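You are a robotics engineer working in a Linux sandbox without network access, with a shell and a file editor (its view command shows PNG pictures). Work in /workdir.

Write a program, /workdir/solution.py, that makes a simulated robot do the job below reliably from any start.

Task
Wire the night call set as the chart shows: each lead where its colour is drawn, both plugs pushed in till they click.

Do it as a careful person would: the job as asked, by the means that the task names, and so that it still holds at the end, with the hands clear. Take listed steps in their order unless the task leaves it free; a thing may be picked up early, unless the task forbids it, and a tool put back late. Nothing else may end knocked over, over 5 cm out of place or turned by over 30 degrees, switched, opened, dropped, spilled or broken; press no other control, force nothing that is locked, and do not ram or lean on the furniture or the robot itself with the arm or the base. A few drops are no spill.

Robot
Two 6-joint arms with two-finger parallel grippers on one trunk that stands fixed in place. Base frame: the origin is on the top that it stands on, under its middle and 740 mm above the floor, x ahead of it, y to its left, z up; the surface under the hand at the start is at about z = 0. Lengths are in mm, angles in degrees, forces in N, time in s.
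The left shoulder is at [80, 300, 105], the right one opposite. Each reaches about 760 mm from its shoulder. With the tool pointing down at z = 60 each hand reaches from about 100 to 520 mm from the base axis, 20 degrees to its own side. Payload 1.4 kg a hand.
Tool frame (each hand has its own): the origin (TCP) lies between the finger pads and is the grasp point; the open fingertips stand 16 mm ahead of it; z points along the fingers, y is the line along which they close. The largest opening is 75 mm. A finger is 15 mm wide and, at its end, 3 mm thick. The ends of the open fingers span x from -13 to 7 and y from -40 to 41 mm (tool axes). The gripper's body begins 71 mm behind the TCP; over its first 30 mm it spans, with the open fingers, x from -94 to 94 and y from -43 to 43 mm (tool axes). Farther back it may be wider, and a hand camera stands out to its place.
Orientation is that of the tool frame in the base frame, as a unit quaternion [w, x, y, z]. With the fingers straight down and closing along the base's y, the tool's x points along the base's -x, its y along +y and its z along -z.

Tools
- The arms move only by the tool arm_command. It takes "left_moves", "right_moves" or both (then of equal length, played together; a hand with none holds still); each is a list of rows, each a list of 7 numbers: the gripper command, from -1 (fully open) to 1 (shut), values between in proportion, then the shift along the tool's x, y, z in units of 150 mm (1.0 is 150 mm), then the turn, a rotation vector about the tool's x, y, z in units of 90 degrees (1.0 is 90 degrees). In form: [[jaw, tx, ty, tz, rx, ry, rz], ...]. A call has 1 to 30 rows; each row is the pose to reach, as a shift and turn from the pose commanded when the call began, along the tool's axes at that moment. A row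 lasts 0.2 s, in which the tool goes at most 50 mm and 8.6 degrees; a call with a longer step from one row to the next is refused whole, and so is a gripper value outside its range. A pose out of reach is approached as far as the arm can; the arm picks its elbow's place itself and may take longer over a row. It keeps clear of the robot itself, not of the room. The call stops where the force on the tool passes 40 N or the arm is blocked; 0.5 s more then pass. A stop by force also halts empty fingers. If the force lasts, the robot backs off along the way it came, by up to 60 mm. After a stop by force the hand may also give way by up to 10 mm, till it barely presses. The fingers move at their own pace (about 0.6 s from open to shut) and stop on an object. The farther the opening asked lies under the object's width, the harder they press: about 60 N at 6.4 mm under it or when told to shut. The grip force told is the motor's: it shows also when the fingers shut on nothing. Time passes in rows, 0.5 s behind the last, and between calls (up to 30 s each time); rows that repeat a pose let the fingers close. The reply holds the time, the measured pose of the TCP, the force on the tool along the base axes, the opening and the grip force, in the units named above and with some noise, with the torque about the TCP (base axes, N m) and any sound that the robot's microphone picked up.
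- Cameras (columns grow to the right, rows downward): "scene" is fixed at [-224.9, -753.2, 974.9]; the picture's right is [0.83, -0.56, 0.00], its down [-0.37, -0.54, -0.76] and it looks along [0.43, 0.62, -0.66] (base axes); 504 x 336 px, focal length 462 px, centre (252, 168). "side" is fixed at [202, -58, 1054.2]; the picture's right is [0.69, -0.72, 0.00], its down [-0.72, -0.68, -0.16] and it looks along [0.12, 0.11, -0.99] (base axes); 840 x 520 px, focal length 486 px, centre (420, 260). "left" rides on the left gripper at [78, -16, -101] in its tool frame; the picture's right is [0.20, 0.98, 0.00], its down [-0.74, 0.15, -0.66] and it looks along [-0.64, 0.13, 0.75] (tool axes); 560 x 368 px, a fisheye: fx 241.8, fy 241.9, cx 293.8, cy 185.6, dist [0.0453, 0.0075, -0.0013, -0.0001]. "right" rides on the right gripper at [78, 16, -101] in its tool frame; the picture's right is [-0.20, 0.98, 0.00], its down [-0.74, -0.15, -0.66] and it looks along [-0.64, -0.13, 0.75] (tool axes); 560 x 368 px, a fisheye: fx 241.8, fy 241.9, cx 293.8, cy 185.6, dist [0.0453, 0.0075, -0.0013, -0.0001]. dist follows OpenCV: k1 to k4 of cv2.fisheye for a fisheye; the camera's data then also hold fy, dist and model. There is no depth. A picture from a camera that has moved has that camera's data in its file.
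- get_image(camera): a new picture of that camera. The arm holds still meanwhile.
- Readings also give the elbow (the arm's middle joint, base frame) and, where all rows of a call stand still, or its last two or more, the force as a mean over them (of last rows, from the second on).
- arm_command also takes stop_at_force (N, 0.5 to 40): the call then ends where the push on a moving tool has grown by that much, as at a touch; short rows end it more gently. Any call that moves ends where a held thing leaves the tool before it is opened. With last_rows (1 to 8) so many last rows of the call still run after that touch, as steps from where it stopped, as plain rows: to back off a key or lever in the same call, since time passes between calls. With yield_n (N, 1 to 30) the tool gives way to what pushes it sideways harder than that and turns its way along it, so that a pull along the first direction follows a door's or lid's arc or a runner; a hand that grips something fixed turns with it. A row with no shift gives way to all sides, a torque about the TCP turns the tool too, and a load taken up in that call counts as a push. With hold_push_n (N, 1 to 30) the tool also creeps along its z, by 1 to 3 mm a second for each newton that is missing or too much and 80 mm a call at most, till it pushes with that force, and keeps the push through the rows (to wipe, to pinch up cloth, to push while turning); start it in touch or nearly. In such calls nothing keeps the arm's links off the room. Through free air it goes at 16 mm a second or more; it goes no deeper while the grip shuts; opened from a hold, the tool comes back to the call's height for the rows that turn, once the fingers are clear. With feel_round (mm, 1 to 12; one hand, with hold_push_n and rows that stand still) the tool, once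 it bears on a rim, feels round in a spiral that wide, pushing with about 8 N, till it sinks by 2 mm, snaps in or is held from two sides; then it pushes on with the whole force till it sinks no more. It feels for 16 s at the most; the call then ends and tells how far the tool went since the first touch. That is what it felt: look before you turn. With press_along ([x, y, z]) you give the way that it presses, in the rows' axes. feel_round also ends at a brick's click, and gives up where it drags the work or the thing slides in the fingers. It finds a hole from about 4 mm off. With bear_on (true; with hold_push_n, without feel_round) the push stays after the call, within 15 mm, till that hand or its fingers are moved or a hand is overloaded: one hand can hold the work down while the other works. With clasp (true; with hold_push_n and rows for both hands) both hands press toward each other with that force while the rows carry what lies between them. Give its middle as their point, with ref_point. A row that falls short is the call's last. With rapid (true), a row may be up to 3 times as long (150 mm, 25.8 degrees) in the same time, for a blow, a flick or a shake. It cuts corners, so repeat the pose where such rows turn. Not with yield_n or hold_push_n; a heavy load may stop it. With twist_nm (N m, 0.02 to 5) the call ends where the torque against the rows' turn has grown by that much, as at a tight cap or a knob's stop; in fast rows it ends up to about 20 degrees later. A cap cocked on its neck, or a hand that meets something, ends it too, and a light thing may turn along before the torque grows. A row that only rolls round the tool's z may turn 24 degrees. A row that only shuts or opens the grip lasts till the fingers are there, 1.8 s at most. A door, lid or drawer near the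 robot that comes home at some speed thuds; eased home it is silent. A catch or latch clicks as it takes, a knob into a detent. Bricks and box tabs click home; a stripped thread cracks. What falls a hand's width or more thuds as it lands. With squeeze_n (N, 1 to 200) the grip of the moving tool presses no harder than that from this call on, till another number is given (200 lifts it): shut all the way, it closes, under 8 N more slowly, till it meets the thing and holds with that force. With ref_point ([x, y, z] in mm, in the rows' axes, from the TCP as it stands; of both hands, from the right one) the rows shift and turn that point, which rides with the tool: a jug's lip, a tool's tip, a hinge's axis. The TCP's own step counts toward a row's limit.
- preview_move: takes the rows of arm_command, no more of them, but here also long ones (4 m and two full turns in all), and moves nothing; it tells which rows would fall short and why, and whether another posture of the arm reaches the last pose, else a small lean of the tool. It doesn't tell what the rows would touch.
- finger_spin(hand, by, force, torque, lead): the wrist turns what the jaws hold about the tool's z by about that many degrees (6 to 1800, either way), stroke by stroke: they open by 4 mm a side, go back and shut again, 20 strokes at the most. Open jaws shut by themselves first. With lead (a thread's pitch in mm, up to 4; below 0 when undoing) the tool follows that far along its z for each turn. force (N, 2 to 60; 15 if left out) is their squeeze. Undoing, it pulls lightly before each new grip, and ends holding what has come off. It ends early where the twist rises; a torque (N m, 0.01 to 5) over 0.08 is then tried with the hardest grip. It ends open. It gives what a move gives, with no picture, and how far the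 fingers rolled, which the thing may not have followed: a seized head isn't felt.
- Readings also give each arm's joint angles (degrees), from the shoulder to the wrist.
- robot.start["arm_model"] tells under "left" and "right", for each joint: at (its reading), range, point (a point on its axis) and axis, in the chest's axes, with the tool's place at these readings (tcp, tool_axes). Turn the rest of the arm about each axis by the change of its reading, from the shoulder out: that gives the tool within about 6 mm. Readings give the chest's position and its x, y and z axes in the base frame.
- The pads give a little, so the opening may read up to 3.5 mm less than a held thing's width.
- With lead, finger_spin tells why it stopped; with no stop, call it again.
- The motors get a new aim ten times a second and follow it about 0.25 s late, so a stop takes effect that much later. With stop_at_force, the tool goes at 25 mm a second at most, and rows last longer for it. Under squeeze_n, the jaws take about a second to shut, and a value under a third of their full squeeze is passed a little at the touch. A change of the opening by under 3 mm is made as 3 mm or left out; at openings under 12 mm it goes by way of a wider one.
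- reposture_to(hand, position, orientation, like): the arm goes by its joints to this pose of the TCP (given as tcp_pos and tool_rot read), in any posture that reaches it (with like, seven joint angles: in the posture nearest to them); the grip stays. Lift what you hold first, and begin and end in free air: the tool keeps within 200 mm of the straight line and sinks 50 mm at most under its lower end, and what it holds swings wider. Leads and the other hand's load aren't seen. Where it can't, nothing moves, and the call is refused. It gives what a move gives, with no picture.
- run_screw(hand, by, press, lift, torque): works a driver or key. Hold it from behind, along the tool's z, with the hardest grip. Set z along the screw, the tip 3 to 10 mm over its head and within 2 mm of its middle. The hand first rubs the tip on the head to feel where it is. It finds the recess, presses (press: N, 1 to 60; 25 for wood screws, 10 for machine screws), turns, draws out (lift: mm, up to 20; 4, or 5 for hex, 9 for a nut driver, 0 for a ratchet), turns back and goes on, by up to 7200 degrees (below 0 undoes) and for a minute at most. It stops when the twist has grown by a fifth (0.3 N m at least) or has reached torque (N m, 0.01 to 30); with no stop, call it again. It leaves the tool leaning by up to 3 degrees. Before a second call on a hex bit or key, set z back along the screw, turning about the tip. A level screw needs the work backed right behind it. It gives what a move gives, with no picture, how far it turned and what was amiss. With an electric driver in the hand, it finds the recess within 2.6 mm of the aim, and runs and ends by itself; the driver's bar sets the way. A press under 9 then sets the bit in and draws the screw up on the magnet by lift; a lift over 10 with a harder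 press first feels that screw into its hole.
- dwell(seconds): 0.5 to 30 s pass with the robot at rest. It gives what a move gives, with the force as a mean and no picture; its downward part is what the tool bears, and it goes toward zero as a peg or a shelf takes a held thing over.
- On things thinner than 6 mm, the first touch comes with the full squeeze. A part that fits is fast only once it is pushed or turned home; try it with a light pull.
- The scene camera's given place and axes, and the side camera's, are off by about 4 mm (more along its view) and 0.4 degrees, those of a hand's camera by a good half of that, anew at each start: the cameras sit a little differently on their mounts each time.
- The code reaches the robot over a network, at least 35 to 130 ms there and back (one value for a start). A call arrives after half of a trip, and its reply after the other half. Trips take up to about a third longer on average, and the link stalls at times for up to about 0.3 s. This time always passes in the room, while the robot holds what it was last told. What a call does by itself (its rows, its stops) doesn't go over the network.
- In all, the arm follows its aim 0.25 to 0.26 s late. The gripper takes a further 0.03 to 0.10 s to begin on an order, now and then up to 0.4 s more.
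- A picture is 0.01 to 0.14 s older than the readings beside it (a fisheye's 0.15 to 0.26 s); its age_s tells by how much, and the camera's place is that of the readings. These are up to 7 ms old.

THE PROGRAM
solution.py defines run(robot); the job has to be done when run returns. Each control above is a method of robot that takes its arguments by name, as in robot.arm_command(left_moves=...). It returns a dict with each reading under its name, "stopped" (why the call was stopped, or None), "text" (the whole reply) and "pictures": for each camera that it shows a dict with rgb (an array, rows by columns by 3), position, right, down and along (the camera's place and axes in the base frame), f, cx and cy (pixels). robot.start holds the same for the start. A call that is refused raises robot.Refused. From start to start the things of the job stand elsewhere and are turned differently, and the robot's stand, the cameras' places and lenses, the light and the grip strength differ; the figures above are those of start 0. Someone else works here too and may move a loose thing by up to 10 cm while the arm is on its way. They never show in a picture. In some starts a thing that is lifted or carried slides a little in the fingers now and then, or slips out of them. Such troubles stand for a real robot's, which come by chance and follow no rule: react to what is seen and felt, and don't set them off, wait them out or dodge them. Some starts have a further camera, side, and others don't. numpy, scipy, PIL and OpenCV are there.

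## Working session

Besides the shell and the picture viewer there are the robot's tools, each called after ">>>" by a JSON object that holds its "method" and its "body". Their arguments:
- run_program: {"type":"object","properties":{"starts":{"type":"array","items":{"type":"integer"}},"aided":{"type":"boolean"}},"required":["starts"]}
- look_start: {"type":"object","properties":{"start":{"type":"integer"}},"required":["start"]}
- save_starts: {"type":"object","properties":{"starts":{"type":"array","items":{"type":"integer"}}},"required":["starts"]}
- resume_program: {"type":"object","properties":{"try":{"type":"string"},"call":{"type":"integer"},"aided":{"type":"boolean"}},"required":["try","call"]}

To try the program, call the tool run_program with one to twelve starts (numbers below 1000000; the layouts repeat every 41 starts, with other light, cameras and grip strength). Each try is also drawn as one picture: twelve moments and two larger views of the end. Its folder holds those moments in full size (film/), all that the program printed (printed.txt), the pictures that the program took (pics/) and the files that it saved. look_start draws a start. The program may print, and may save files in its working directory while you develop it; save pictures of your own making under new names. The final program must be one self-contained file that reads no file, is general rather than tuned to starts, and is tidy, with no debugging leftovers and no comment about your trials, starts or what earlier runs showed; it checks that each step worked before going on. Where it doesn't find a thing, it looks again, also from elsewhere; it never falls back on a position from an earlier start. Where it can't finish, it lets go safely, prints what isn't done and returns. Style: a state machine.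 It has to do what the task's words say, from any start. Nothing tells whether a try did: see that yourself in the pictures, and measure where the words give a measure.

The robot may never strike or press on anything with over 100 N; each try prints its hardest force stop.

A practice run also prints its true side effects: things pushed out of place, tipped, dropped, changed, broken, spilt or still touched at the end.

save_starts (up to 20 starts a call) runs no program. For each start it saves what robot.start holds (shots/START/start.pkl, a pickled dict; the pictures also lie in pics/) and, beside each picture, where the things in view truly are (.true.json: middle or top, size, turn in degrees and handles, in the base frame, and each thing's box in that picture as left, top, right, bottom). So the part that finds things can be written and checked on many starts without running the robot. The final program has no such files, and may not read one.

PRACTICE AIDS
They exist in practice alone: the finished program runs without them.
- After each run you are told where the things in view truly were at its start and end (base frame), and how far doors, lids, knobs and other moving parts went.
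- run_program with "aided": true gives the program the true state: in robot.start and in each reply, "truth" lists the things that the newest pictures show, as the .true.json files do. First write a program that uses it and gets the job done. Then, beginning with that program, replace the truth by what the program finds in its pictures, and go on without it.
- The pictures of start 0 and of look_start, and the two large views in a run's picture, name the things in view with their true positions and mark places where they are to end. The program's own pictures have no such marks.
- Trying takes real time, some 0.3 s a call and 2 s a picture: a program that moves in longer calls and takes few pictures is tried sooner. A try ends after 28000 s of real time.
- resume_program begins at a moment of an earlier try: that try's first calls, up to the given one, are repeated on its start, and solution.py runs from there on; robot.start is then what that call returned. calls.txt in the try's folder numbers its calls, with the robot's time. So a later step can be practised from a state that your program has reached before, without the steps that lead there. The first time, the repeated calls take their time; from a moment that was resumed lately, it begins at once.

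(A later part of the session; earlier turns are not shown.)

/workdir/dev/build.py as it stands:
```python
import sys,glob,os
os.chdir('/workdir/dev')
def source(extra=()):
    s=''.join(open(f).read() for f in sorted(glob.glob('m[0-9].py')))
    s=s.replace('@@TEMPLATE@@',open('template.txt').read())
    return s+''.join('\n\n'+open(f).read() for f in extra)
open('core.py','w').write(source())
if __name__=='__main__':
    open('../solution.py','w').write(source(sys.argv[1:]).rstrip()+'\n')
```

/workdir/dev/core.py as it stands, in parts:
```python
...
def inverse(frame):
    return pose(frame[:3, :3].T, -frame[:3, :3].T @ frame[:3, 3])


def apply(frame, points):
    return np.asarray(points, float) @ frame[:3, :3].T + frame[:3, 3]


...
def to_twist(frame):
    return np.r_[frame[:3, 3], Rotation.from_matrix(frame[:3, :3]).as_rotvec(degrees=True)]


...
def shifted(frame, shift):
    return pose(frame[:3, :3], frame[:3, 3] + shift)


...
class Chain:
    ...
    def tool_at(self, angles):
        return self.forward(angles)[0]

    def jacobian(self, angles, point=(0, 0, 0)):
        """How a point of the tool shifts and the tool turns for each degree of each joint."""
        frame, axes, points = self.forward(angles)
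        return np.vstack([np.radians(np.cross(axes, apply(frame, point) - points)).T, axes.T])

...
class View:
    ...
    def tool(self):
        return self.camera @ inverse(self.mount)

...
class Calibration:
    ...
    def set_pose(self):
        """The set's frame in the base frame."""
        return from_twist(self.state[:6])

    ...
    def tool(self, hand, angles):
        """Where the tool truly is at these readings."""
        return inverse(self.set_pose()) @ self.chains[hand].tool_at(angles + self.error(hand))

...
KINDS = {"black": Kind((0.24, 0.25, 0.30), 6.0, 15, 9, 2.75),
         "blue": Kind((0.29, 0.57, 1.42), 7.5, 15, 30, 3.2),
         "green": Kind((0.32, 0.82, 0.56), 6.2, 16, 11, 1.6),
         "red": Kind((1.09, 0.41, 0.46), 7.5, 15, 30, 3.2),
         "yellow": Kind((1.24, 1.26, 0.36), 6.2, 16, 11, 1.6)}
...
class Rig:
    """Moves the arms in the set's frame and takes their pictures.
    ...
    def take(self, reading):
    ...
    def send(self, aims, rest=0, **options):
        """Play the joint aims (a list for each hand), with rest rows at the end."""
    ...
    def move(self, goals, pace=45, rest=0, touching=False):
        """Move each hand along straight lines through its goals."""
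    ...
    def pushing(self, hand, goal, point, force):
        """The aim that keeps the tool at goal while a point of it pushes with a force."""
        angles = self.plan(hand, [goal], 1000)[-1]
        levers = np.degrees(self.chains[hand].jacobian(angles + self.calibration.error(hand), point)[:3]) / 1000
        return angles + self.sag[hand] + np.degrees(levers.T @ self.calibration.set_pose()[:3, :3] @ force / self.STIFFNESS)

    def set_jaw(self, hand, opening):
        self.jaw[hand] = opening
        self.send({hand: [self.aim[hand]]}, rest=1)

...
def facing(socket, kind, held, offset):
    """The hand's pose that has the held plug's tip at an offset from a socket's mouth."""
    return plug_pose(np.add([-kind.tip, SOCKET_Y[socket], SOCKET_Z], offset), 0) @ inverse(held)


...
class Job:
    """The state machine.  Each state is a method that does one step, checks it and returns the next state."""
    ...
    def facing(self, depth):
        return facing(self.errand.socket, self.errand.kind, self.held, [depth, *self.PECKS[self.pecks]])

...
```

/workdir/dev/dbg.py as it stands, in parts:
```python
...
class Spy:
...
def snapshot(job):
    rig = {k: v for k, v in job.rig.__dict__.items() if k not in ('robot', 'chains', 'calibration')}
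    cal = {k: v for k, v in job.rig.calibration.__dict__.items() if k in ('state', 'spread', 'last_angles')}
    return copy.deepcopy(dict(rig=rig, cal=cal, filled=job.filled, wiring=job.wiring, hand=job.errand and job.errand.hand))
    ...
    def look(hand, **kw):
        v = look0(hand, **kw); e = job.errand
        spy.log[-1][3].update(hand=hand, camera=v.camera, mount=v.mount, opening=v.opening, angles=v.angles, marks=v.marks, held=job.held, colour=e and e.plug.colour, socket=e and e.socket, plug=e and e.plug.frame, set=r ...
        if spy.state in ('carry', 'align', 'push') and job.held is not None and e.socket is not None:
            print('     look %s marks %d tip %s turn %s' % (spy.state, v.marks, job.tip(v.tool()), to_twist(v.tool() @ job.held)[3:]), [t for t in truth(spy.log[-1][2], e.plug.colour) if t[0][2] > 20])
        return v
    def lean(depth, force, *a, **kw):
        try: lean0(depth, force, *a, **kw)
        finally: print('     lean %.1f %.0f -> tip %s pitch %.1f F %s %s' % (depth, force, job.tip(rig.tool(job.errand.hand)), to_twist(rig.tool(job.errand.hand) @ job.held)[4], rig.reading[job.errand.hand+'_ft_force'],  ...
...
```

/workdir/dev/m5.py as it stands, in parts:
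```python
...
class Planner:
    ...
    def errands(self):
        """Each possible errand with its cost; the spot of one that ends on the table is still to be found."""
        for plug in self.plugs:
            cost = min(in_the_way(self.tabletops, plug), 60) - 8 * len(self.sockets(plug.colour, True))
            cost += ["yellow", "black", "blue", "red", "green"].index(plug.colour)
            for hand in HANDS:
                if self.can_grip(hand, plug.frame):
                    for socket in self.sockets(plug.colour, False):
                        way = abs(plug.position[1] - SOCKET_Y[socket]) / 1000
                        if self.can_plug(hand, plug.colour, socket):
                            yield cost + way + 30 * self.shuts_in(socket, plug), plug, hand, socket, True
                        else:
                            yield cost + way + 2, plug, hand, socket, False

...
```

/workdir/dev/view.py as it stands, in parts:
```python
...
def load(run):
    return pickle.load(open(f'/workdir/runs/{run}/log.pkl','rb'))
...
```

```bash
cd /workdir/dev; cut -c1-230 ../runs/010_start0/printed.txt | head -135
```

```text
#0 t0 cpu1.6 find_set: 
#0 t8 cpu3.9 survey: bla(-73,-46,22 f0.99) bla(-97,7,22 f0.96) blu(-185,-138,-17 f0.98) blu(-164,-73,-17 f0.98) gre(-176,323,9 f0.99) gre(-165,256,8 f0.99) red(-117,119,17 f0.99) red(-139,196,15 f0.97) yel(-75,-241,3 f0.97) yel(-8
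#6 t8 cpu0.1 choose: right yellow(-75,-241,3) way 0 -> 8
#6 t14 cpu0.2 approach: [ -73.1 -238.7] yaw 2.6 fit 0.97 cord 1.00 way 0
#8 t18 cpu0.1 grip: 
trouble in grip: stopped in row 1 (right hand): the force on the tool passed its limit at 40 N (the readings are from after the stop); the commanded pose is now the measured one
#12 t19 cpu0.0 recover: 
#13 t25 cpu1.6 survey: bla(-96,11,23 f0.99) bla(-70,-50,21 f0.98) blu(-181,-142,-17 f0.98) blu(-159,-77,-18 f0.98) gre(-173,325,9 f0.99) gre(-162,259,8 f0.99) red(-114,123,18 f0.99) red(-136,188,18 f0.99) yel(-78,-172,2 f0.97) mar
#19 t25 cpu0.1 choose: right yellow(-78,-172,2) way 1 -> 8
#19 t29 cpu0.2 approach: [ -77.6 -171.1] yaw 3.6 fit 0.98 cord 1.00 way 0
#21 t34 cpu0.2 grip: held [ 0.5  0.  -0.5  0.   0.2  0. ] w 10.7 corner z 0.7
     look carry marks 14 tip [-15.4   1.8  -0.4] turn [ 0.   0.4 -0. ] [([436.0, -230.0, 42.0], 0.0, 0)]
#26 t36 cpu0.1 carry: 
     look align marks 14 tip [-4.  -0.6 -0.5] turn [ 0.2 -0.   0.1] [([447.0, -232.0, 42.0], 0.0, 0)]
#28 t39 cpu0.1 align: 
     lean -1.0 1 -> tip [0.8 0.7 0.5] pitch -0.0 F [-4.1, -0.1, -0.8] 
     lean 0.0 7 -> tip [7.1 0.  1.5] pitch -1.0 F [-7.6, -1.9, -3.5] 
     look push marks 12 tip [ 5.2  0.4 -0.2] turn [ 0.1 -0.6  0. ] [([456.0, -231.0, 42.0], 0.0, 1)]
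     lean 7.9 7 -> tip [ 8.2 -0.3  1.4] pitch -0.9 F [-10.9, -0.7, -0.2] 
     lean 9.0 9 -> tip [ 9.3 -0.3  1.9] pitch -0.8 F [-13.8, -0.5, -0.5] 
     lean 9.8 11 -> tip [11.7 -0.9  2.3] pitch -1.0 F [-15.3, 0.0, -3.2] 
     lean 11.0 13 -> tip [14.8 -0.7  2.7] pitch -1.5 F [-16.5, -0.4, -2.5] CLICK
     lean 12.5 0 -> tip [11.9  0.   0.5] pitch -0.1 F [-2.8, 1.9, -1.1] CLICK
#30 t47 cpu0.1 push: 
#38 t51 cpu0.1 release: 
#41 t56 cpu1.5 survey: bla(-95,11,23 f0.99) bla(-70,-50,22 f0.98) blu(-181,-143,-18 f0.98) blu(-159,-77,-18 f0.98) gre(-173,326,9 f0.99) gre(-161,259,8 f0.99) red(-135,188,19 f0.98) red(-114,123,18 f0.99) marks [14, 17, 11, 10]
#47 t56 cpu0.1 choose: left black(-95,11,23) way 0 -> 3
#47 t61 cpu0.2 approach: [-95.1  12.4] yaw 22.3 fit 0.96 cord 1.00 way 3
#49 t65 cpu0.1 grip: held [-0.6  0.  -1.2  0.   0.3  0. ] w 10.7 corner z 1.2
     look carry marks 26 tip [-16.8   1.2  -1. ] turn [ 0.4 -0.   0.2] [([434.0, 75.0, 42.0], 1.0, 0)]
#54 t68 cpu0.1 carry: 
     look align marks 25 tip [-2.4  0.9  0.4] turn [0.2 0.  0.2] [([449.0, 75.0, 43.0], 1.0, 0)]
     look align marks 25 tip [-4.1 -0.3 -0.7] turn [-0.   0.  -0.3] [([447.0, 74.0, 42.0], 0.0, 0)]
#56 t73 cpu0.2 align: 
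     lean -1.0 1 -> tip [ 0.1 -0.9  1.6] pitch -0.1 F [-6.2, 2.4, -1.7] 
     lean 0.0 7 -> tip [ 2.4 -0.1  1.2] pitch -0.3 F [-12.2, 4.4, -2.5] 
     look push marks 25 tip [ 1.1 -0.8  0.2] turn [ 0.2 -0.1 -0.1] [([452.0, 73.0, 43.0], 0.0, 0)]
     lean 3.2 9 -> tip [ 2.9 -0.1  1.6] pitch -0.4 F [-7.4, -1.4, -0.4] 
     lean 3.4 11 -> tip [6.6 0.3 0.4] pitch -0.7 F [-12.9, -0.3, -1.2] 
     lean 6.8 13 -> tip [7.8 0.5 0.4] pitch -0.7 F [-19.0, 3.4, -2.5] 
     lean 7.6 15 -> tip [10.7  0.8  0.5] pitch -1.1 F [-20.3, 5.1, -3.3] CLICK
     lean 8.2 0 -> tip [ 8.  -1.1 -0.6] pitch -0.5 F [-4.5, 4.1, -2.8] CLICK
#60 t82 cpu0.1 push: 
#68 t85 cpu0.1 release: 
#71 t90 cpu1.4 survey: bla(-68,-53,-18 f0.98) blu(-180,-143,-17 f0.98) blu(-160,-77,-18 f0.98) gre(-173,326,9 f0.99) gre(-162,259,8 f0.99) red(-136,188,18 f0.99) red(-114,124,17 f0.95) yel(-69,-247,-39 f0.76) marks [13, 10, 14, 15
#77 t90 cpu0.1 choose: left black(-68,-53,-18) way 0 -> 0
#77 t95 cpu0.3 approach: [-67.7 -54.3] yaw -17.5 fit 0.95 cord 1.00 way 3
#79 t100 cpu0.2 grip: held [ 0.3  0.  -0.9  0.   0.   0. ] w 10.5 corner z 1.0
     look carry marks 15 tip [-15.7  -3.1  -0.1] turn [-0.4 -0.2 -0.6] [([460.0, 74.0, 42.0], 0.0, 0), ([433.0, 313.0, 43.0], 0.0, 0)]
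#84 t104 cpu0.1 carry: 
     look align marks 12 tip [-4.3 -0.1 -1.3] turn [-0.2 -0.2  0.3] [([460.0, 74.0, 42.0], 0.0, 0), ([444.0, 316.0, 42.0], 1.0, 0)]
     look align marks 12 tip [-3.3 -0.8 -0. ] turn [-0.1  0.   0.1] [([460.0, 74.0, 42.0], 0.0, 0), ([445.0, 315.0, 43.0], 0.0, 0)]
#86 t109 cpu0.1 align: 
     lean -1.0 1 -> tip [ 2.1 -1.1  1.8] pitch -0.4 F [-5.0, 0.2, -2.7] 
     lean 0.0 7 -> tip [4.3 0.3 1.5] pitch -0.5 F [-7.8, 0.3, -1.2] 
     look push marks 10 tip [ 3.6 -1.4  0.3] turn [ 0.2 -0.3 -0.2] [([460.0, 74.0, 42.0], -1.0, 0), ([452.0, 315.0, 44.0], 0.0, 0)]
     lean 5.1 9 -> tip [ 7.  -0.5  0.6] pitch -0.8 F [-9.8, 0.1, -2.1] 
     lean 7.5 11 -> tip [ 9.5 -0.5  0.9] pitch -0.9 F [-19.4, -1.1, -2.3] 
     lean 9.0 13 -> tip [11.  -0.6  1.3] pitch -1.0 F [-17.9, -0.9, -2.5] 
     lean 9.0 15 -> tip [13.6 -0.2  1.7] pitch -1.2 F [-14.0, -0.2, -2.0] CLICK
     lean 11.0 0 -> tip [10.4 -0.9 -1. ] pitch -0.3 F [-5.6, 0.3, -2.6] CLICK
#90 t118 cpu0.1 push: 
#98 t121 cpu0.1 release: 
#101 t127 cpu1.2 survey: blu(-180,-143,-18 f0.98) blu(-160,-77,-18 f0.98) gre(-173,326,9 f0.99) gre(-162,259,8 f0.99) red(-137,190,17 f0.98) red(-114,124,18 f0.98) marks [14, 10, 14, 17]
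#107 t127 cpu0.1 choose: left blue(-160,-77,-18) way 0 -> 2
#107 t132 cpu0.2 approach: [-159.1  -77.4] yaw -18.9 fit 0.98 cord 1.00 way 0
#109 t136 cpu0.2 grip: held [-1.7  0.  -2.   0.   0.   0. ] w 13.4 corner z 1.8
     look carry marks 26 tip [-16.9  -3.3   0.4] turn [-0.4  0.2 -0. ] [([422.0, 115.0, 44.0], 0.0, 0)]
#114 t140 cpu0.1 carry: 
     look align marks 28 tip [-3.6  0.3 -0.3] turn [-0.2 -0.1  0.1] [([435.0, 118.0, 43.0], 0.0, 0)]
#116 t142 cpu0.1 align: 
     lean -1.0 1 -> tip [ 1.9 -1.1  1.5] pitch -0.3 F [-8.0, 3.1, -2.2] 
     lean 0.0 7 -> tip [4.4 0.2 1. ] pitch -0.4 F [-11.9, 2.8, -3.1] 
     look push marks 27 tip [ 3.  -0.5  0.1] turn [ 0.1 -0.3 -0.1] [([442.0, 118.0, 43.0], 0.0, 0)]
     lean 5.2 9 -> tip [14.4  0.7  2.9] pitch -2.2 F [-10.1, 2.7, -4.1] 
     lean 14.8 9 -> tip [18.   1.   2.3] pitch -1.5 F [-16.3, 2.8, -3.1] 
     lean 18.5 11 -> tip [18.7  1.1  2.6] pitch -1.5 F [-14.0, 0.2, 0.1] 
     lean 18.8 13 -> tip [19.2  1.1  2.8] pitch -1.5 F [-14.8, -0.7, -0.8] 
     lean 19.0 15 -> tip [19.6  1.   2.9] pitch -1.5 F [-18.6, 2.2, -2.4] 
     lean 19.0 17 -> tip [20.3  1.   3.1] pitch -1.4 F [-18.6, -0.4, -0.3] 
     lean 19.4 19 -> tip [20.8  1.2  3.3] pitch -1.4 F [-24.7, 3.9, -3.0] 
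     lean 19.5 21 -> tip [21.6  1.3  3.5] pitch -1.5 F [-25.9, 3.3, -4.6] 
     lean 20.0 23 -> tip [22.3  1.7  3.9] pitch -1.7 F [-24.4, 0.1, -2.7] 
     lean 18.4 0 -> tip [17.5  0.2  0.6] pitch -0.6 F [-1.9, 1.9, -1.9] 
#118 t157 cpu0.2 push: 
trouble in push: the plug doesn't click
#131 t158 cpu0.0 recover: 
#132 t164 cpu1.1 survey: blu(-174,-132,-79 f0.98) gre(-162,259,8 f0.99) gre(-173,326,9 f0.99) red(-137,191,17 f0.98) red(-114,124,18 f0.98) marks [13, 10, 14, 17]
#138 t164 cpu0.1 choose: left blue(-174,-132,-79) way 0 -> 2
#138 t169 cpu0.2 approach: [-174.7 -135.6] yaw -79.7 fit 0.98 cord 1.00 way 26
#140 t173 cpu0.1 grip: held [ 0.4  0.  -2.8  0.   0.   0. ] w 13.2 corner z 2.8
     look carry marks 30 tip [-18.6  -8.3   2.1] turn [-1.1 -0.3 -1. ] [([457.0, 118.0, 41.0], -1.0, 1), ([418.0, 110.0, 47.0], -1.0, 1)]
#145 t178 cpu0.1 carry: 
     look align marks 27 tip [-10.4  -9.4   1.1] turn [-1.2  0.8 -1.2] [([457.0, 118.0, 41.0], -1.0, 2), ([426.0, 109.0, 46.0], -1.0, 0)]
     look align marks 27 tip [-10.3  -9.4   1. ] turn [-1.3  1.1 -1.2] [([457.0, 118.0, 41.0], -1.0, 2), ([426.0, 109.0, 47.0], -1.0, 0)]
     look align marks 27 tip [-10.3  -9.5   0.8] turn [-1.4  1.1 -1.5] [([457.0, 118.0, 41.0], -1.0, 2), ([426.0, 109.0, 46.0], -2.0, 0)]
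     look align marks 27 tip [-10.2  -9.4   0.9] turn [-1.3  0.7 -1.2] [([457.0, 118.0, 41.0], -1.0, 2), ([426.0, 109.0, 46.0], -1.0, 0)]
#147 t188 cpu0.4 align: 
     lean -1.0 1 -> tip [-9.8 -9.1  0.3] pitch 1.6 F [-13.3, -4.9, 8.3] 
     lean 0.0 7 -> tip [-8.4 -9.3  0.7] pitch 1.6 F [-23.1, -3.6, 5.7] 
     look push marks 27 tip [-10.1 -10.2  -0.2] turn [-1.2  1.9 -1.5] [([457.0, 118.0, 41.0], -1.0, 2), ([426.0, 109.0, 46.0], -2.0, -1)]
     lean -3.0 0 -> tip [-10.   -9.6   0.1] pitch 1.6 F [-4.4, -9.4, 9.5] 
#155 t192 cpu0.1 push: 
     look align marks 27 tip [-10.   -9.9   0.4] turn [-1.5  0.9 -1.3] [([457.0, 118.0, 41.0], -1.0, 2), ([426.0, 109.0, 46.0], -1.0, 0)]
     look align marks 27 tip [-10.   -9.9   0.3] turn [-1.2  0.8 -1.3] [([457.0, 118.0, 41.0], -1.0, 2), ([427.0, 109.0, 46.0], -1.0, 0)]
     look align marks 28 tip [-10.  -10.1  -0.1] turn [-1.6  1.4 -1.5] [([457.0, 118.0, 41.0], -1.0, 2), ([426.0, 109.0, 46.0], -2.0, 0)]
     look align marks 27 tip [-9.9 -9.9  0.1] turn [-1.4  0.8 -1.1] [([457.0, 118.0, 41.0], -1.0, 2), ([427.0, 109.0, 46.0], -1.0, 1)]
#159 t202 cpu0.4 align: 
     lean -1.0 1 -> tip [-9.5 -9.5 -0.6] pitch 1.6 F [-21.3, -9.9, 9.8] 
     lean 0.0 7 -> tip [-8.3 -9.6  0. ] pitch 1.4 F [-26.9, -10.0, 10.8] 
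     look push marks 27 tip [ -9.9 -10.5  -0.9] turn [-1.2  1.7 -1.6] [([457.0, 118.0, 41.0], -1.0, 2), ([426.0, 109.0, 46.0], -2.0, 0)]
     lean -3.0 0 -> tip [-9.8 -9.9 -0.6] pitch 1.2 F [-10.3, -12.6, 12.6] 
#167 t206 cpu0.1 push: 
     look align marks 27 tip [ -9.8 -10.2  -0.6] turn [-1.7  1.2 -1.3] [([457.0, 118.0, 41.0], -1.0, 2), ([427.0, 109.0, 46.0], -1.0, 1)]
     look align marks 27 tip [ -9.8 -10.1  -0.5] turn [-1.3  1.1 -1.2] [([457.0, 118.0, 41.0], -1.0, 2), ([427.0, 109.0, 46.0], -1.0, 1)]
     look align marks 27 tip [ -9.8 -10.   -0.5] turn [-1.5  1.2 -1.2] [([457.0, 118.0, 41.0], -1.0, 2), ([427.0, 109.0, 46.0], -1.0, 1)]
     look align marks 27 tip [ -9.8 -10.   -0.5] turn [-1.3  1.3 -1.3] [([457.0, 118.0, 41.0], -1.0, 2), ([427.0, 109.0, 46.0], -1.0, 1)]
#171 t215 cpu0.4 align: 
     lean -1.0 1 -> tip [-9.  -9.2 -0.8] pitch 1.7 F [-25.1, -15.2, 10.5] 
     lean 0.0 7 -> tip [-8.1 -9.3 -0.1] pitch 1.6 F [-30.2, -14.6, 7.8] 
     look push marks 27 tip [ -9.8 -10.4  -1.1] turn [-1.1  1.9 -1.7] [([457.0, 118.0, 41.0], -1.0, 2), ([427.0, 109.0, 46.0], -2.0, 0)]
     lean -3.0 0 -> tip [-9.5 -9.7 -0.6] pitch 1.6 F [-17.4, -13.8, 9.0] 
#179 t220 cpu0.1 push: 
     look align marks 27 tip [ -9.6 -10.   -0.3] turn [-1.8  0.9 -1.4] [([457.0, 118.0, 41.0], -1.0, 2), ([427.0, 109.0, 46.0], -1.0, 1)]
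     look align marks 27 tip [-9.6 -9.7 -0.6] turn [-1.3  1.2 -1.1] [([457.0, 118.0, 41.0], -1.0, 2), ([427.0, 109.0, 46.0], -1.0, 1)]
     look align marks 27 tip [ -9.5 -10.   -0.4] turn [-1.4  0.7 -1.3] [([457.0, 118.0, 41.0], -1.0, 2), ([427.0, 109.0, 46.0], -1.0, 2)]
     look align marks 27 tip [ -9.5 -10.1  -0.7] turn [-1.2  0.8 -1.4] [([457.0, 118.0, 41.0], -1.0, 2), ([427.0, 109.0, 46.0], -1.0, 2)]
#183 t230 cpu0.4 align: 
     lean -1.0 1 -> tip [-14.5 -16.8  -1. ] pitch 2.7 F [-1.3, 1.5, 1.6] 
#191 t231 cpu0.0 push: 
trouble in push: stopped in row 3 (left hand): the force on the tool passed its limit at 42 N (the readings are from after the stop); the commanded pose is now the measured one
#192 t232 cpu0.0 recover: 
#193 t238 cpu1.0 survey: blu(-50,102,53 f0.92) blu(-48,122,-2 f0.86) gre(-178,328,9 f0.99) gre(-166,260,10 f0.99) red(-141,195,5 f0.98) red(-119,135,-1 f0.98) marks [7, 9, 0, 14]
#199 t238 cpu0.1 choose: left blue(-48,122,-2) way 0 -> 2
#199 t245 cpu0.4 approach: [-47.2 120.6] yaw 3.6 fit 0.84 cord 1.00 way 108
```

View /workdir/runs/010_start0/film.png

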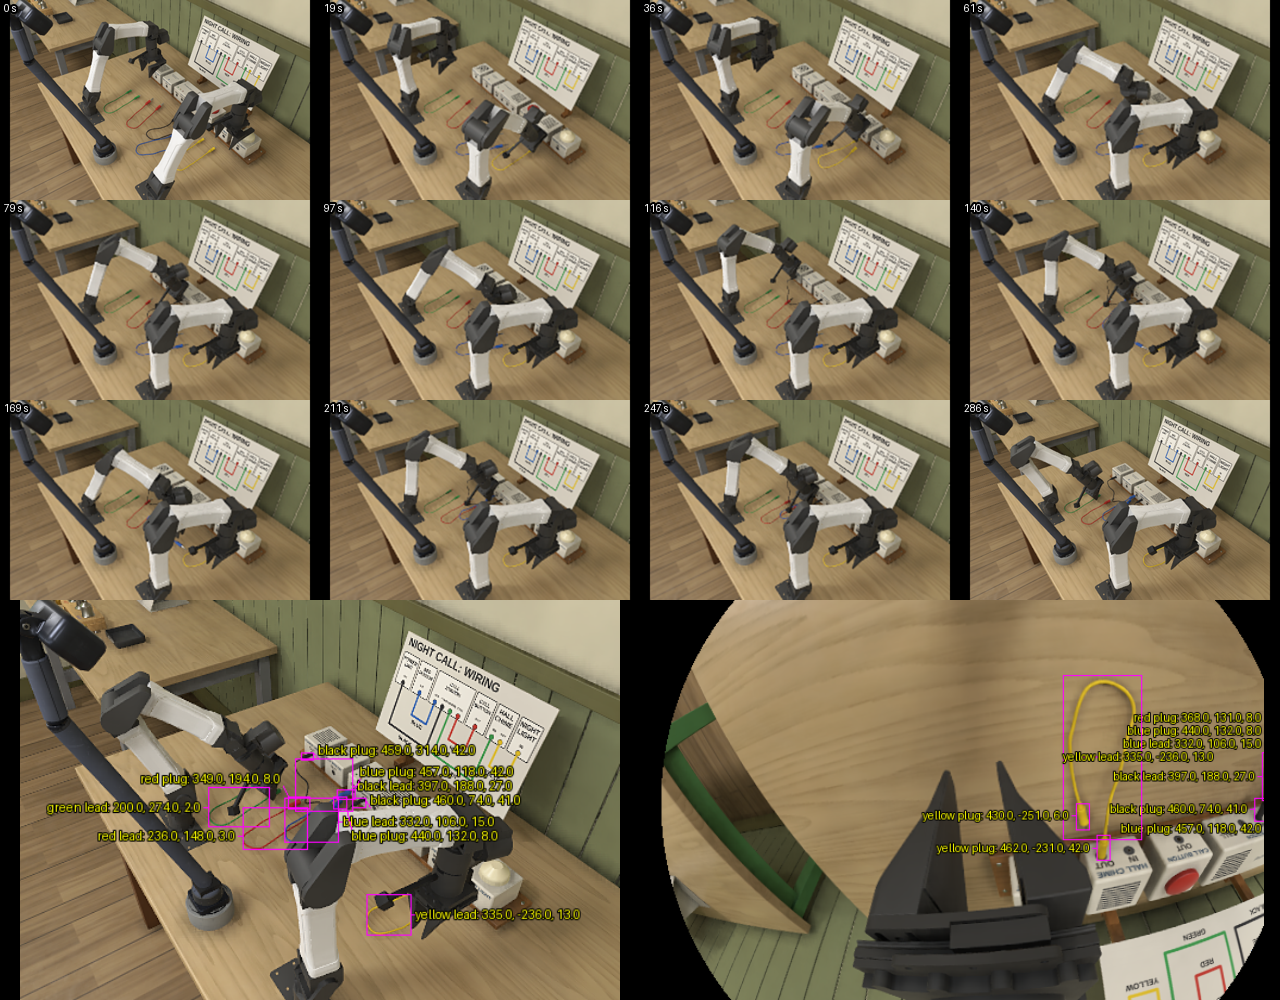

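```bash
cd /workdir/dev; sed -i "s/if k not in ('robot', 'chains', 'calibration')}/if k not in ('robot', 'chains', 'calibration', 'look')}/" dbg.py
cat > e8.py <<'EOF'
_push = Job.push
def push(self):
    if self.errand.plug.colour != 'blue': return _push(self)
    rig, hand = self.rig, self.errand.hand
    lead = rig.aim[hand] - rig.angles[hand] - rig.sag[hand]; rig.clicked = False
    self.lean(-1, 1, lead); self.lean(0, 7, lead, 5); self.lean(6, 9); self.lean(15, 9); self.lean(18, 15); self.lean(18, 20)
    rig.robot.snaps[len(rig.robot.log)-1] = snapshot(self); rig.robot.snaps['held'] = self.held
    for F in (22, 24, 25, 26, 27, 28, 30, 32, 34):
        self.lean(18, F, rows=1)
        e = rig.aim[hand] - rig.angles[hand]; print('e', e, 'tcp', np.linalg.norm(rig.chains[hand].tool_at(rig.aim[hand])[:3,3] - rig.chains[hand].tool_at(rig.angles[hand])[:3,3]))
        if rig.clicked: break
    rig.look(hand, learn=False)
Job.push = push
Job.recover = lambda self: None if self.errand.plug.colour == 'blue' else _recover(self)
EOF
sed -i '1i _recover = Job.recover' e8.py
sed -i 's/\["yellow", "black", "blue", "red", "green"\]/["yellow", "blue", "black", "red", "green"]/' m5.py
python3 build.py dbg.py e8.py
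```

```text
(no output)
```

>>> {"method": "run_program", "body": {"starts": [0], "aided": true}}

```text
start 0: the program ran to its end; ended at 139 s after 116 calls; force stops 0; side effects: call blue lead a is still touched; picture: runs/011_start0/film.png
truly, at the start (base frame, mm): black lead middle [285.0, -25.0, 2.0]; black plug middle [380.0, 11.0, 6.0], turned -68.0 degrees; black plug middle [406.0, -52.0, 6.0], turned -68.0 degrees; blue lead middle [197.0, -76.0, 3.0]; blue plug middle [325.0, -81.0, 8.0], turned -108.0 degrees; blue plug middle [304.0, -146.0, 8.0], turned -108.0 degrees; red lead middle [243.0, 119.0, 3.0]; red plug middle [348.0, 191.0, 8.0], turned -71.0 degrees; red plug middle [370.0, 126.0, 8.0], turned -71.0 degrees; green lead middle [196.0, 273.0, 2.0]; green plug middle [303.0, 326.0, 6.0], turned -80.0 degrees; green plug middle [315.0, 259.0, 6.0], turned -80.0 degrees; yellow lead middle [287.0, -212.0, 2.0]; yellow plug middle [401.0, -171.0, 6.0], turned -87.0 degrees; yellow plug middle [404.0, -239.0, 6.0], turned -87.0 degrees
truly, at the end (base frame, mm): black lead middle [404.0, 203.0, 22.0]; black plug middle [460.0, 315.0, 42.0], turned -89.0 degrees; black plug middle [459.0, 75.0, 42.0], turned -92.0 degrees; blue lead middle [314.0, 41.0, 13.0]; blue plug middle [470.0, 118.0, 42.0], turned -90.0 degrees; blue plug middle [303.0, -143.0, 8.0], turned -171.0 degrees; red lead middle [241.0, 137.0, 3.0]; red plug middle [349.0, 191.0, 8.0], turned -76.0 degrees; red plug middle [367.0, 158.0, 8.0], turned -73.0 degrees; green lead middle [196.0, 273.0, 2.0]; green plug middle [303.0, 326.0, 6.0], turned -80.0 degrees; green plug middle [315.0, 259.0, 6.0], turned -80.0 degrees; yellow lead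 middle [334.0, -238.0, 12.0]; yellow plug middle [462.0, -231.0, 42.0], turned -90.0 degrees; yellow plug middle [428.0, -249.0, 6.0], turned -72.0 degrees
] [([449.0, 316.0, 44.0], 0.0, 0), ([459.0, 74.0, 42.0], -1.0, 0)]
     look align marks 12 tip [-4.5 -0.4 -0.1] turn [ 0.2 -0.2  0.1] [([446.0, 315.0, 43.0], 0.0, 0), ([459.0, 74.0, 42.0], -1.0, 0)]
#73 t93 cpu0.2 align: 
     lean -1.0 1 -> tip [0.8 0.3 0.9] pitch -0.2 F [-9.0, 0.5, -1.4] 
     lean 0.0 7 -> tip [ 2.9 -0.5  1.7] pitch -0.6 F [-7.6, 0.9, -1.2] 
     look push marks 10 tip [ 1.8 -0.6 -0.1] turn [ 0.2 -0.3 -0. ] [([452.0, 315.0, 43.0], 0.0, 0), ([459.0, 74.0, 42.0], -1.0, 0)]
     lean 3.7 9 -> tip [ 5.4 -0.4  0.6] pitch -0.9 F [-9.3, 0.0, -0.9] 
     lean 5.9 11 -> tip [ 7.  -0.3  1. ] pitch -1.0 F [-18.5, 0.1, -1.5] 
     lean 7.1 13 -> tip [ 8.4 -1.2  1.3] pitch -1.0 F [-12.4, 0.1, -1.5] 
     lean 8.2 15 -> tip [ 9.2 -0.8  1.6] pitch -1.1 F [-20.4, -1.5, -4.5] 
     lean 8.7 17 -> tip [13.  -0.7  1.9] pitch -1.6 F [-17.2, -1.3, -3.2] CLICK
     lean 10.1 0 -> tip [ 9.2  0.5 -0.8] pitch -0.5 F [-4.4, -0.5, -3.5] CLICK
#77 t103 cpu0.1 push: 
#86 t107 cpu0.1 release: 
#89 t113 cpu1.2 survey: blu(-182,-139,-17 f0.98) blu(-160,-78,-17 f0.98) gre(-174,326,9 f0.99) gre(-162,259,9 f0.99) red(-137,189,14 f0.99) red(-118,155,17 f0.98) marks [12, 9, 13, 0]
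#95 t113 cpu0.1 choose: left blue(-160,-78,-17) way 0 -> 2
#95 t117 cpu0.2 approach: [-159.2  -77.2] yaw -18.4 fit 0.98 cord 1.00 way 0
#97 t122 cpu0.2 grip: held [ 1.3  0.  -1.4  0.   0.1  0. ] w 13.2 corner z 1.8
     look carry marks 26 tip [-15.2  -1.    0.2] turn [-0.3  0.2 -0.1] [([424.0, 117.0, 43.0], 0.0, 0)]
#102 t125 cpu0.1 carry: 
     look align marks 27 tip [-2.5 -0.8 -1. ] turn [-0.1 -0.1 -0.2] [([437.0, 117.0, 42.0], 0.0, 0)]
     look align marks 27 tip [-4.5 -0.3  0.2] turn [ 0.1 -0.1  0. ] [([435.0, 117.0, 43.0], 0.0, 0)]
#104 t130 cpu0.2 align: 
     lean -1.0 1 -> tip [1.8 0.9 2. ] pitch -0.3 F [-0.6, -0.6, 0.1] 
     lean 0.0 7 -> tip [4.5 1.1 0.9] pitch -0.5 F [-6.3, -0.6, -0.2] 
     lean 6.0 9 -> tip [14.1  1.   2.2] pitch -2.1 F [-7.4, 0.5, -3.7] 
     lean 15.0 9 -> tip [21.3  0.8  2.2] pitch -2.0 F [-11.8, 2.4, -3.9] 
     lean 18.0 15 -> tip [24.5  1.1  2.9] pitch -2.2 F [-19.6, 2.4, -3.7] 
     lean 18.0 20 -> tip [35.2  1.6  4.4] pitch -3.7 F [-19.9, 0.9, -5.5] CLICK
     lean 18.0 22 -> tip [35.6  1.7  4.7] pitch -3.8 F [-24.0, 4.0, -6.5] CLICK
e [ -2.2  -1.6  -4.9 -21.1   7.9  -0.2] tcp 140.04757129691419
     look push marks 23 tip [31.7  0.1  1.6] turn [-0.2 -3.1  0.9] [([470.0, 118.0, 42.0], 0.0, 0)]
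#108 t139 cpu0.2 push: 
FILLED [0, 3, 8] troubles 0 rounds 4
```

```bash
cd /workdir; cut -c1-200 runs/011_start0/printed.txt | head -20
```

```text
#0 t0 cpu1.6 find_set: 
#0 t8 cpu4.0 survey: bla(-73,-46,22 f0.99) bla(-95,7,22 f0.96) blu(-185,-138,-17 f0.98) blu(-163,-73,-17 f0.98) gre(-176,323,9 f0.99) gre(-165,256,8 f0.99) red(-117,119,17 f0.99) red(-139,196,15 f0.97
#6 t8 cpu0.1 choose: right yellow(-83,-166,3) way 0 -> 8
#6 t14 cpu0.2 approach: [ -77.8 -170.9] yaw 2.9 fit 0.97 cord 1.00 way 0
#8 t18 cpu0.2 grip: held [-2.4  0.  -0.7  0.   0.6  0. ] w 10.9 corner z 1.2
     look carry marks 14 tip [-14.2   1.6   0. ] turn [ 0.2 -0.1  0.1] [([439.0, -230.0, 42.0], 0.0, 0)]
#13 t21 cpu0.1 carry: 
     look align marks 14 tip [-4.1 -0.3 -1.3] turn [0.1 0.  0. ] [([450.0, -232.0, 41.0], 0.0, 0)]
     look align marks 14 tip [-4.2 -0.3 -0.6] turn [-0.   0.3 -0.1] [([449.0, -232.0, 42.0], 0.0, 0)]
#15 t26 cpu0.2 align: 
     lean -1.0 1 -> tip [-1.4  0.3 -0.2] pitch 0.2 F [-7.6, -1.6, -0.3] 
     lean 0.0 7 -> tip [ 4.9 -0.5  0.8] pitch -0.7 F [-11.7, -0.7, -2.6] 
     look push marks 12 tip [ 3.1  0.4 -0.6] turn [ 0.2 -0.4  0.2] [([457.0, -231.0, 42.0], 0.0, 1)]
     lean 5.7 9 -> tip [ 7.1 -0.5  1.3] pitch -0.9 F [-10.5, 0.5, -0.4] 
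     lean 7.6 11 -> tip [ 9.9 -0.4  1.7] pitch -0.9 F [-14.8, -0.3, -3.6] CLICK
     lean 8.1 0 -> tip [8.  0.8 0.1] pitch -0.3 F [1.8, -0.4, -2.2] CLICK
#19 t32 cpu0.1 push: 
#25 t35 cpu0.1 release: 
#28 t41 cpu1.7 survey: bla(-98,15,22 f0.99) bla(-70,-50,22 f0.98) blu(-183,-139,-17 f0.98) blu(-160,-77,-18 f0.98) gre(-173,326,9 f0.99) gre(-162,259,8 f0.99) red(-116,123,18 f0.99) red(-138,187,18 f0
#34 t41 cpu0.1 choose: left black(-70,-50,22) way 0 -> 3
```

```bash
cd /workdir/dev; cat > e9.py <<'EOF'
def run(robot):
    L = pickle.load(open('/workdir/runs/005_start0/log.pkl','rb'))
    spy = Spy(robot); spy.start = L['log'][0][2]
    rig = Rig(spy); rig.__dict__.update(L['rig']); cal = rig.calibration; cal.state = L['state']; cal.spread = L['spread']; cal.last_angles = dict(rig.angles)
    rig.take([e[2] for e in L['log'] if e[0]=='arm_command'][-1])
    h='right'; held = L['held']; k = KINDS['yellow']; ch = rig.chains[h]
    def tip(): return apply(rig.tool(h) @ held, [k.tip,0,0]) - [0,-315,42.2]
    def show(tag):
        e = rig.aim[h]-rig.angles[h]; d = to_twist(inverse(ch.tool_at(rig.aim[h])) @ ch.tool_at(rig.angles[h]))
        print(tag, 't', rig.reading['clock'], 'tip', tip(), 'pitch %.1f' % to_twist(rig.tool(h) @ held)[4], 'e', e, 'tcp %.0f rot %.1f' % (np.linalg.norm(d[:3]), np.linalg.norm(d[3:])), 'F', rig.reading[h+'_ft_force'], rig.reading['stopped'], rig.clicked)
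    def aim(d, F): return rig.pushing(h, facing(9, k, held, [d,0,0]), apply(held,[k.tip,0,0]), [F,0,0])
    def lean(d, F, rows=2, rest=0, **kw):
        try: rig.send({h: np.linspace(rig.aim[h], aim(d,F), rows+1)[1:]}, rest, **kw)
        except Trouble: pass
        show('lean %s %s' % (F, kw)); return not rig.reading['stopped']
    lean(1,0); lean(3,7,4); lean(8,14); lean(11,18)
    for F in (22,23,24,25,26,27,28):
        if not lean(11,F,1,2): break
    lean(11,0); lean(11,20,4)
    along = lambda: [float(v) for v in (cal.set_pose()[:3,0] @ ch.tool_at(rig.aim[h])[:3,:3])]
    lean(11,27,4,4,hold_push_n=27,press_along=along())
    lean(11,32,4,4,hold_push_n=32,press_along=along())
    lean(11,0,5); lean(11,0,1,8,hold_push_n=1,press_along=along())
    rig.set_jaw(h,25); show('open')
    rig.move({h:[shifted(rig.tool(h),[-20,0,60])]},pace=15,touching=True); show('up')
    T = ch.tool_at(rig.angles[h]); x,y,z,w = Rotation.from_matrix(T[:3,:3]).as_quat()
    r = spy.reposture_to(hand=h, position=list(map(float,T[:3,3])), orientation=[w,x,y,z], like=spy.log[-1][2][h+'_joint angles']); rig.aim[h] = rig.angles[h]; rig.take(r); show('reposture'); print(r['text'][:300])
    rig.send({h:[rig.aim[h]]}); show('still')
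EOF
python3 build.py dbg.py e9.py
```

```text
(no output)
```

>>> {"method": "resume_program", "body": {"try": "005_start0", "call": 34}}

```text
start 0: the program crashed; ended at 39 s after 11 calls; force stops 1, the hardest at 40 N; side effects: call yellow lead b is still touched; picture: runs/012_start0/film.png
truly, at the start (base frame, mm): black lead middle [285.0, -25.0, 2.0]; black plug middle [380.0, 11.0, 6.0], turned -68.0 degrees; black plug middle [406.0, -52.0, 6.0], turned -68.0 degrees; blue lead middle [197.0, -76.0, 3.0]; blue plug middle [325.0, -81.0, 8.0], turned -108.0 degrees; blue plug middle [304.0, -146.0, 8.0], turned -108.0 degrees; red lead middle [243.0, 119.0, 3.0]; red plug middle [348.0, 191.0, 8.0], turned -71.0 degrees; red plug middle [370.0, 126.0, 8.0], turned -71.0 degrees; green lead middle [196.0, 273.0, 2.0]; green plug middle [303.0, 326.0, 6.0], turned -80.0 degrees; green plug middle [315.0, 259.0, 6.0], turned -80.0 degrees; yellow lead middle [287.0, -212.0, 2.0]; yellow plug middle [401.0, -171.0, 6.0], turned -87.0 degrees; yellow plug middle [404.0, -239.0, 6.0], turned -87.0 degrees
truly, at the end (base frame, mm): black lead middle [285.0, -25.0, 2.0]; black plug middle [380.0, 11.0, 6.0], turned -68.0 degrees; black plug middle [406.0, -52.0, 6.0], turned -68.0 degrees; blue lead middle [197.0, -76.0, 3.0]; blue plug middle [325.0, -81.0, 8.0], turned -108.0 degrees; blue plug middle [304.0, -146.0, 8.0], turned -108.0 degrees; red lead middle [243.0, 119.0, 3.0]; red plug middle [348.0, 191.0, 8.0], turned -71.0 degrees; red plug middle [370.0, 126.0, 8.0], turned -71.0 degrees; green lead middle [196.0, 273.0, 2.0]; green plug middle [303.0, 326.0, 6.0], turned -80.0 degrees; green plug middle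 [315.0, 259.0, 6.0], turned -80.0 degrees; yellow lead middle [328.0, -277.0, 13.0]; yellow plug middle [403.0, -171.0, 6.0], turned -63.0 degrees; yellow plug middle [462.0, -315.0, 42.0], turned -90.0 degrees
16.4  -0.2  -0.1] tcp 104 rot 21.0 F [-20.5, 0.0, -5.9] None True
lean 18 {} t 30.9 tip [15.8  1.9  3.2] pitch -2.5 e [  0.3  -0.1  -5.6 -21.8  -0.4  -0. ] tcp 137 rot 27.5 F [-24.5, -0.5, -1.7] None True
lean 22 {} t 32.1 tip [16.7  2.5  3.8] pitch -2.7 e [  0.2  -0.3  -6.4 -27.2  -0.6  -0.2] tcp 167 rot 34.0 F [-25.5, 0.3, -4.3] None True
lean 23 {} t 33.4 tip [17.   2.5  3.9] pitch -2.5 e [  0.2  -0.5  -6.4 -28.9  -0.7  -0.2] tcp 175 rot 35.8 F [-28.9, 0.4, -2.6] None True
lean 24 {} t 34.5 tip [11.6  1.2  0.7] pitch -1.3 e [ 0.2 -0.3  0.3 -0.2  0.   0.1] tcp 1 rot 0.2 F [-0.6, -1.0, -3.1] stopped in row 3 (right hand): the arm was blocked; the commanded pose is now the measured one True
lean 0 {} t 35.5 tip [11.6  1.1  0.4] pitch -0.5 e [ 0.1 -0.  -0.2  0.5  0.2 -0.1] tcp 1 rot 0.3 F [-5.1, 0.3, -2.2] None True
lean 20 {} t 37.8 tip [16.9  1.7  4. ] pitch -1.7 e [  0.3  -0.9  -4.6 -26.1  -0.6  -0.2] tcp 151 rot 31.7 F [-17.5, -1.3, 0.2] None True
lean 27 {'hold_push_n': 27, 'press_along': [-0.4278262518476215, -0.04285295395730393, 0.9028445727627483]} t 39.1 tip [11.8  0.5  0.4] pitch 0.8 e [ 0.2 -0.3  0.3 -0.2  0.   0.1] tcp 1 rot 0.2 F [3.9, 0.7, -5.6] stopped in row 4 (right hand): the force on the tool passed its limit at 40 N (the readings are from after the stop); the commanded pose is now the measured one True
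Traceback (most recent call last):
  File "solution.py", line 1184, in run
    lean(11,32,4,4,hold_push_n=32,press_along=along())
    ~~~~^^^^^^^^^^^^^^^^^^^^^^^^^^^^^^^^^^^^^^^^^^^^^^
  File "solution.py", line 1175, in lean
    try: rig.send({h: np.linspace(rig.aim[h], aim(d,F), rows+1)[1:]}, rest, **kw)
         ~~~~~~~~^^^^^^^^^^^^^^^^^^^^^^^^^^^^^^^^^^^^^^^^^^^^^^^^^^^^^^^^^^^^^^^^
  File "solution.py", line 715, in send
    self.take(self.robot.arm_command(**moves, **options))
              ~~~~~~~~~~~~~~~~~~~~~~^^^^^^^^^^^^^^^^^^^^
  File "solution.py", line 1109, in call
    r = getattr(s.robot, name)(**kw); s.log.append((name, kw, r, dict(state=s.state, n=s.first+len(s.log)))); return r
Refused: 32 is not a number from 1 to 30
```

```bash
cd /workdir; cut -c1-260 runs/012_start0/printed.txt | head -12
```

```text
lean 0 {} t 27.4 tip [-2.4  1.3 -0.2] pitch 0.1 e [-0.   0.4 -0.5 -0.2 -0.1  0.2] tcp 3 rot 0.4 F [-4.2, -0.8, -0.1] None False
lean 7 {} t 28.9 tip [7.5 1.4 1.3] pitch -1.6 e [ 0.1 -0.3 -2.2 -7.8 -0.2  0. ] tcp 51 rot 10.2 F [-9.3, 0.1, -2.1] None False
lean 14 {} t 29.9 tip [15.1  2.2  2.4] pitch -2.4 e [  0.1  -0.5  -4.1 -16.4  -0.2  -0.1] tcp 104 rot 21.0 F [-20.5, 0.0, -5.9] None True
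lean 18 {} t 30.9 tip [15.8  1.9  3.2] pitch -2.5 e [  0.3  -0.1  -5.6 -21.8  -0.4  -0. ] tcp 137 rot 27.5 F [-24.5, -0.5, -1.7] None True
lean 22 {} t 32.1 tip [16.7  2.5  3.8] pitch -2.7 e [  0.2  -0.3  -6.4 -27.2  -0.6  -0.2] tcp 167 rot 34.0 F [-25.5, 0.3, -4.3] None True
lean 23 {} t 33.4 tip [17.   2.5  3.9] pitch -2.5 e [  0.2  -0.5  -6.4 -28.9  -0.7  -0.2] tcp 175 rot 35.8 F [-28.9, 0.4, -2.6] None True
lean 24 {} t 34.5 tip [11.6  1.2  0.7] pitch -1.3 e [ 0.2 -0.3  0.3 -0.2  0.   0.1] tcp 1 rot 0.2 F [-0.6, -1.0, -3.1] stopped in row 3 (right hand): the arm was blocked; the commanded pose is now the measured one True
lean 0 {} t 35.5 tip [11.6  1.1  0.4] pitch -0.5 e [ 0.1 -0.  -0.2  0.5  0.2 -0.1] tcp 1 rot 0.3 F [-5.1, 0.3, -2.2] None True
lean 20 {} t 37.8 tip [16.9  1.7  4. ] pitch -1.7 e [  0.3  -0.9  -4.6 -26.1  -0.6  -0.2] tcp 151 rot 31.7 F [-17.5, -1.3, 0.2] None True
lean 27 {'hold_push_n': 27, 'press_along': [-0.4278262518476215, -0.04285295395730393, 0.9028445727627483]} t 39.1 tip [11.8  0.5  0.4] pitch 0.8 e [ 0.2 -0.3  0.3 -0.2  0.   0.1] tcp 1 rot 0.2 F [3.9, 0.7, -5.6] stopped in row 4 (right hand): the force on the
Traceback (most recent call last):
```

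```bash
cd /workdir/dev; python3 - <<'EOF'
s=open('e9.py').read()
i=s.index("    lean(1,0)")
s=s[:i]+'''    def tau():
        J = ch.jacobian(rig.angles[h]); r = rig.reading
        t = -(J[:3].T @ np.array(r[h+'_ft_force'])*57.296/1000 + J[3:].T @ np.array(r[h+'_ft_torque'])); print('    tau', np.round(t,2).tolist(), 'K', t/np.radians(rig.aim[h]-rig.angles[h]))
    def sync():
        T = ch.tool_at(rig.angles[h]); x,y,z,w = Rotation.from_matrix(T[:3,:3]).as_quat()
        r = spy.reposture_to(hand=h, position=list(map(float,T[:3,3])), orientation=[w,x,y,z], like=spy.log[-1][2][h+'_joint angles']); rig.aim[h] = rig.angles[h]; rig.take(r); show('reposture'); print([l for l in r['text'].split('\\n') if not l.startswith(('left','right_','chest'))])
    lean(1,0); lean(3,7,4); tau(); lean(8,14); tau(); lean(11,18); tau(); lean(11,22); tau()
    along = lambda: [float(v) for v in (cal.set_pose()[:3,0] @ ch.tool_at(rig.aim[h])[:3,:3])]
    for F in (22, 25, 28, 30):
        try: rig.send({h:[rig.aim[h]]}, 7, hold_push_n=F, press_along=along())
        except Trouble: pass
        show('hold %d' % F); tau()
        if rig.reading['stopped']: break
    sync(); tau()
    rig.send({h:[rig.aim[h]]}); show('still')
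    rig.set_jaw(h,25); show('open')
    rig.move({h:[shifted(rig.tool(h),[-20,0,60])]},pace=15,touching=True); show('up')
    sync()
'''
open('e9.py','w').write(s)
EOF
python3 build.py dbg.py e9.py
```

```text
(no output)
```

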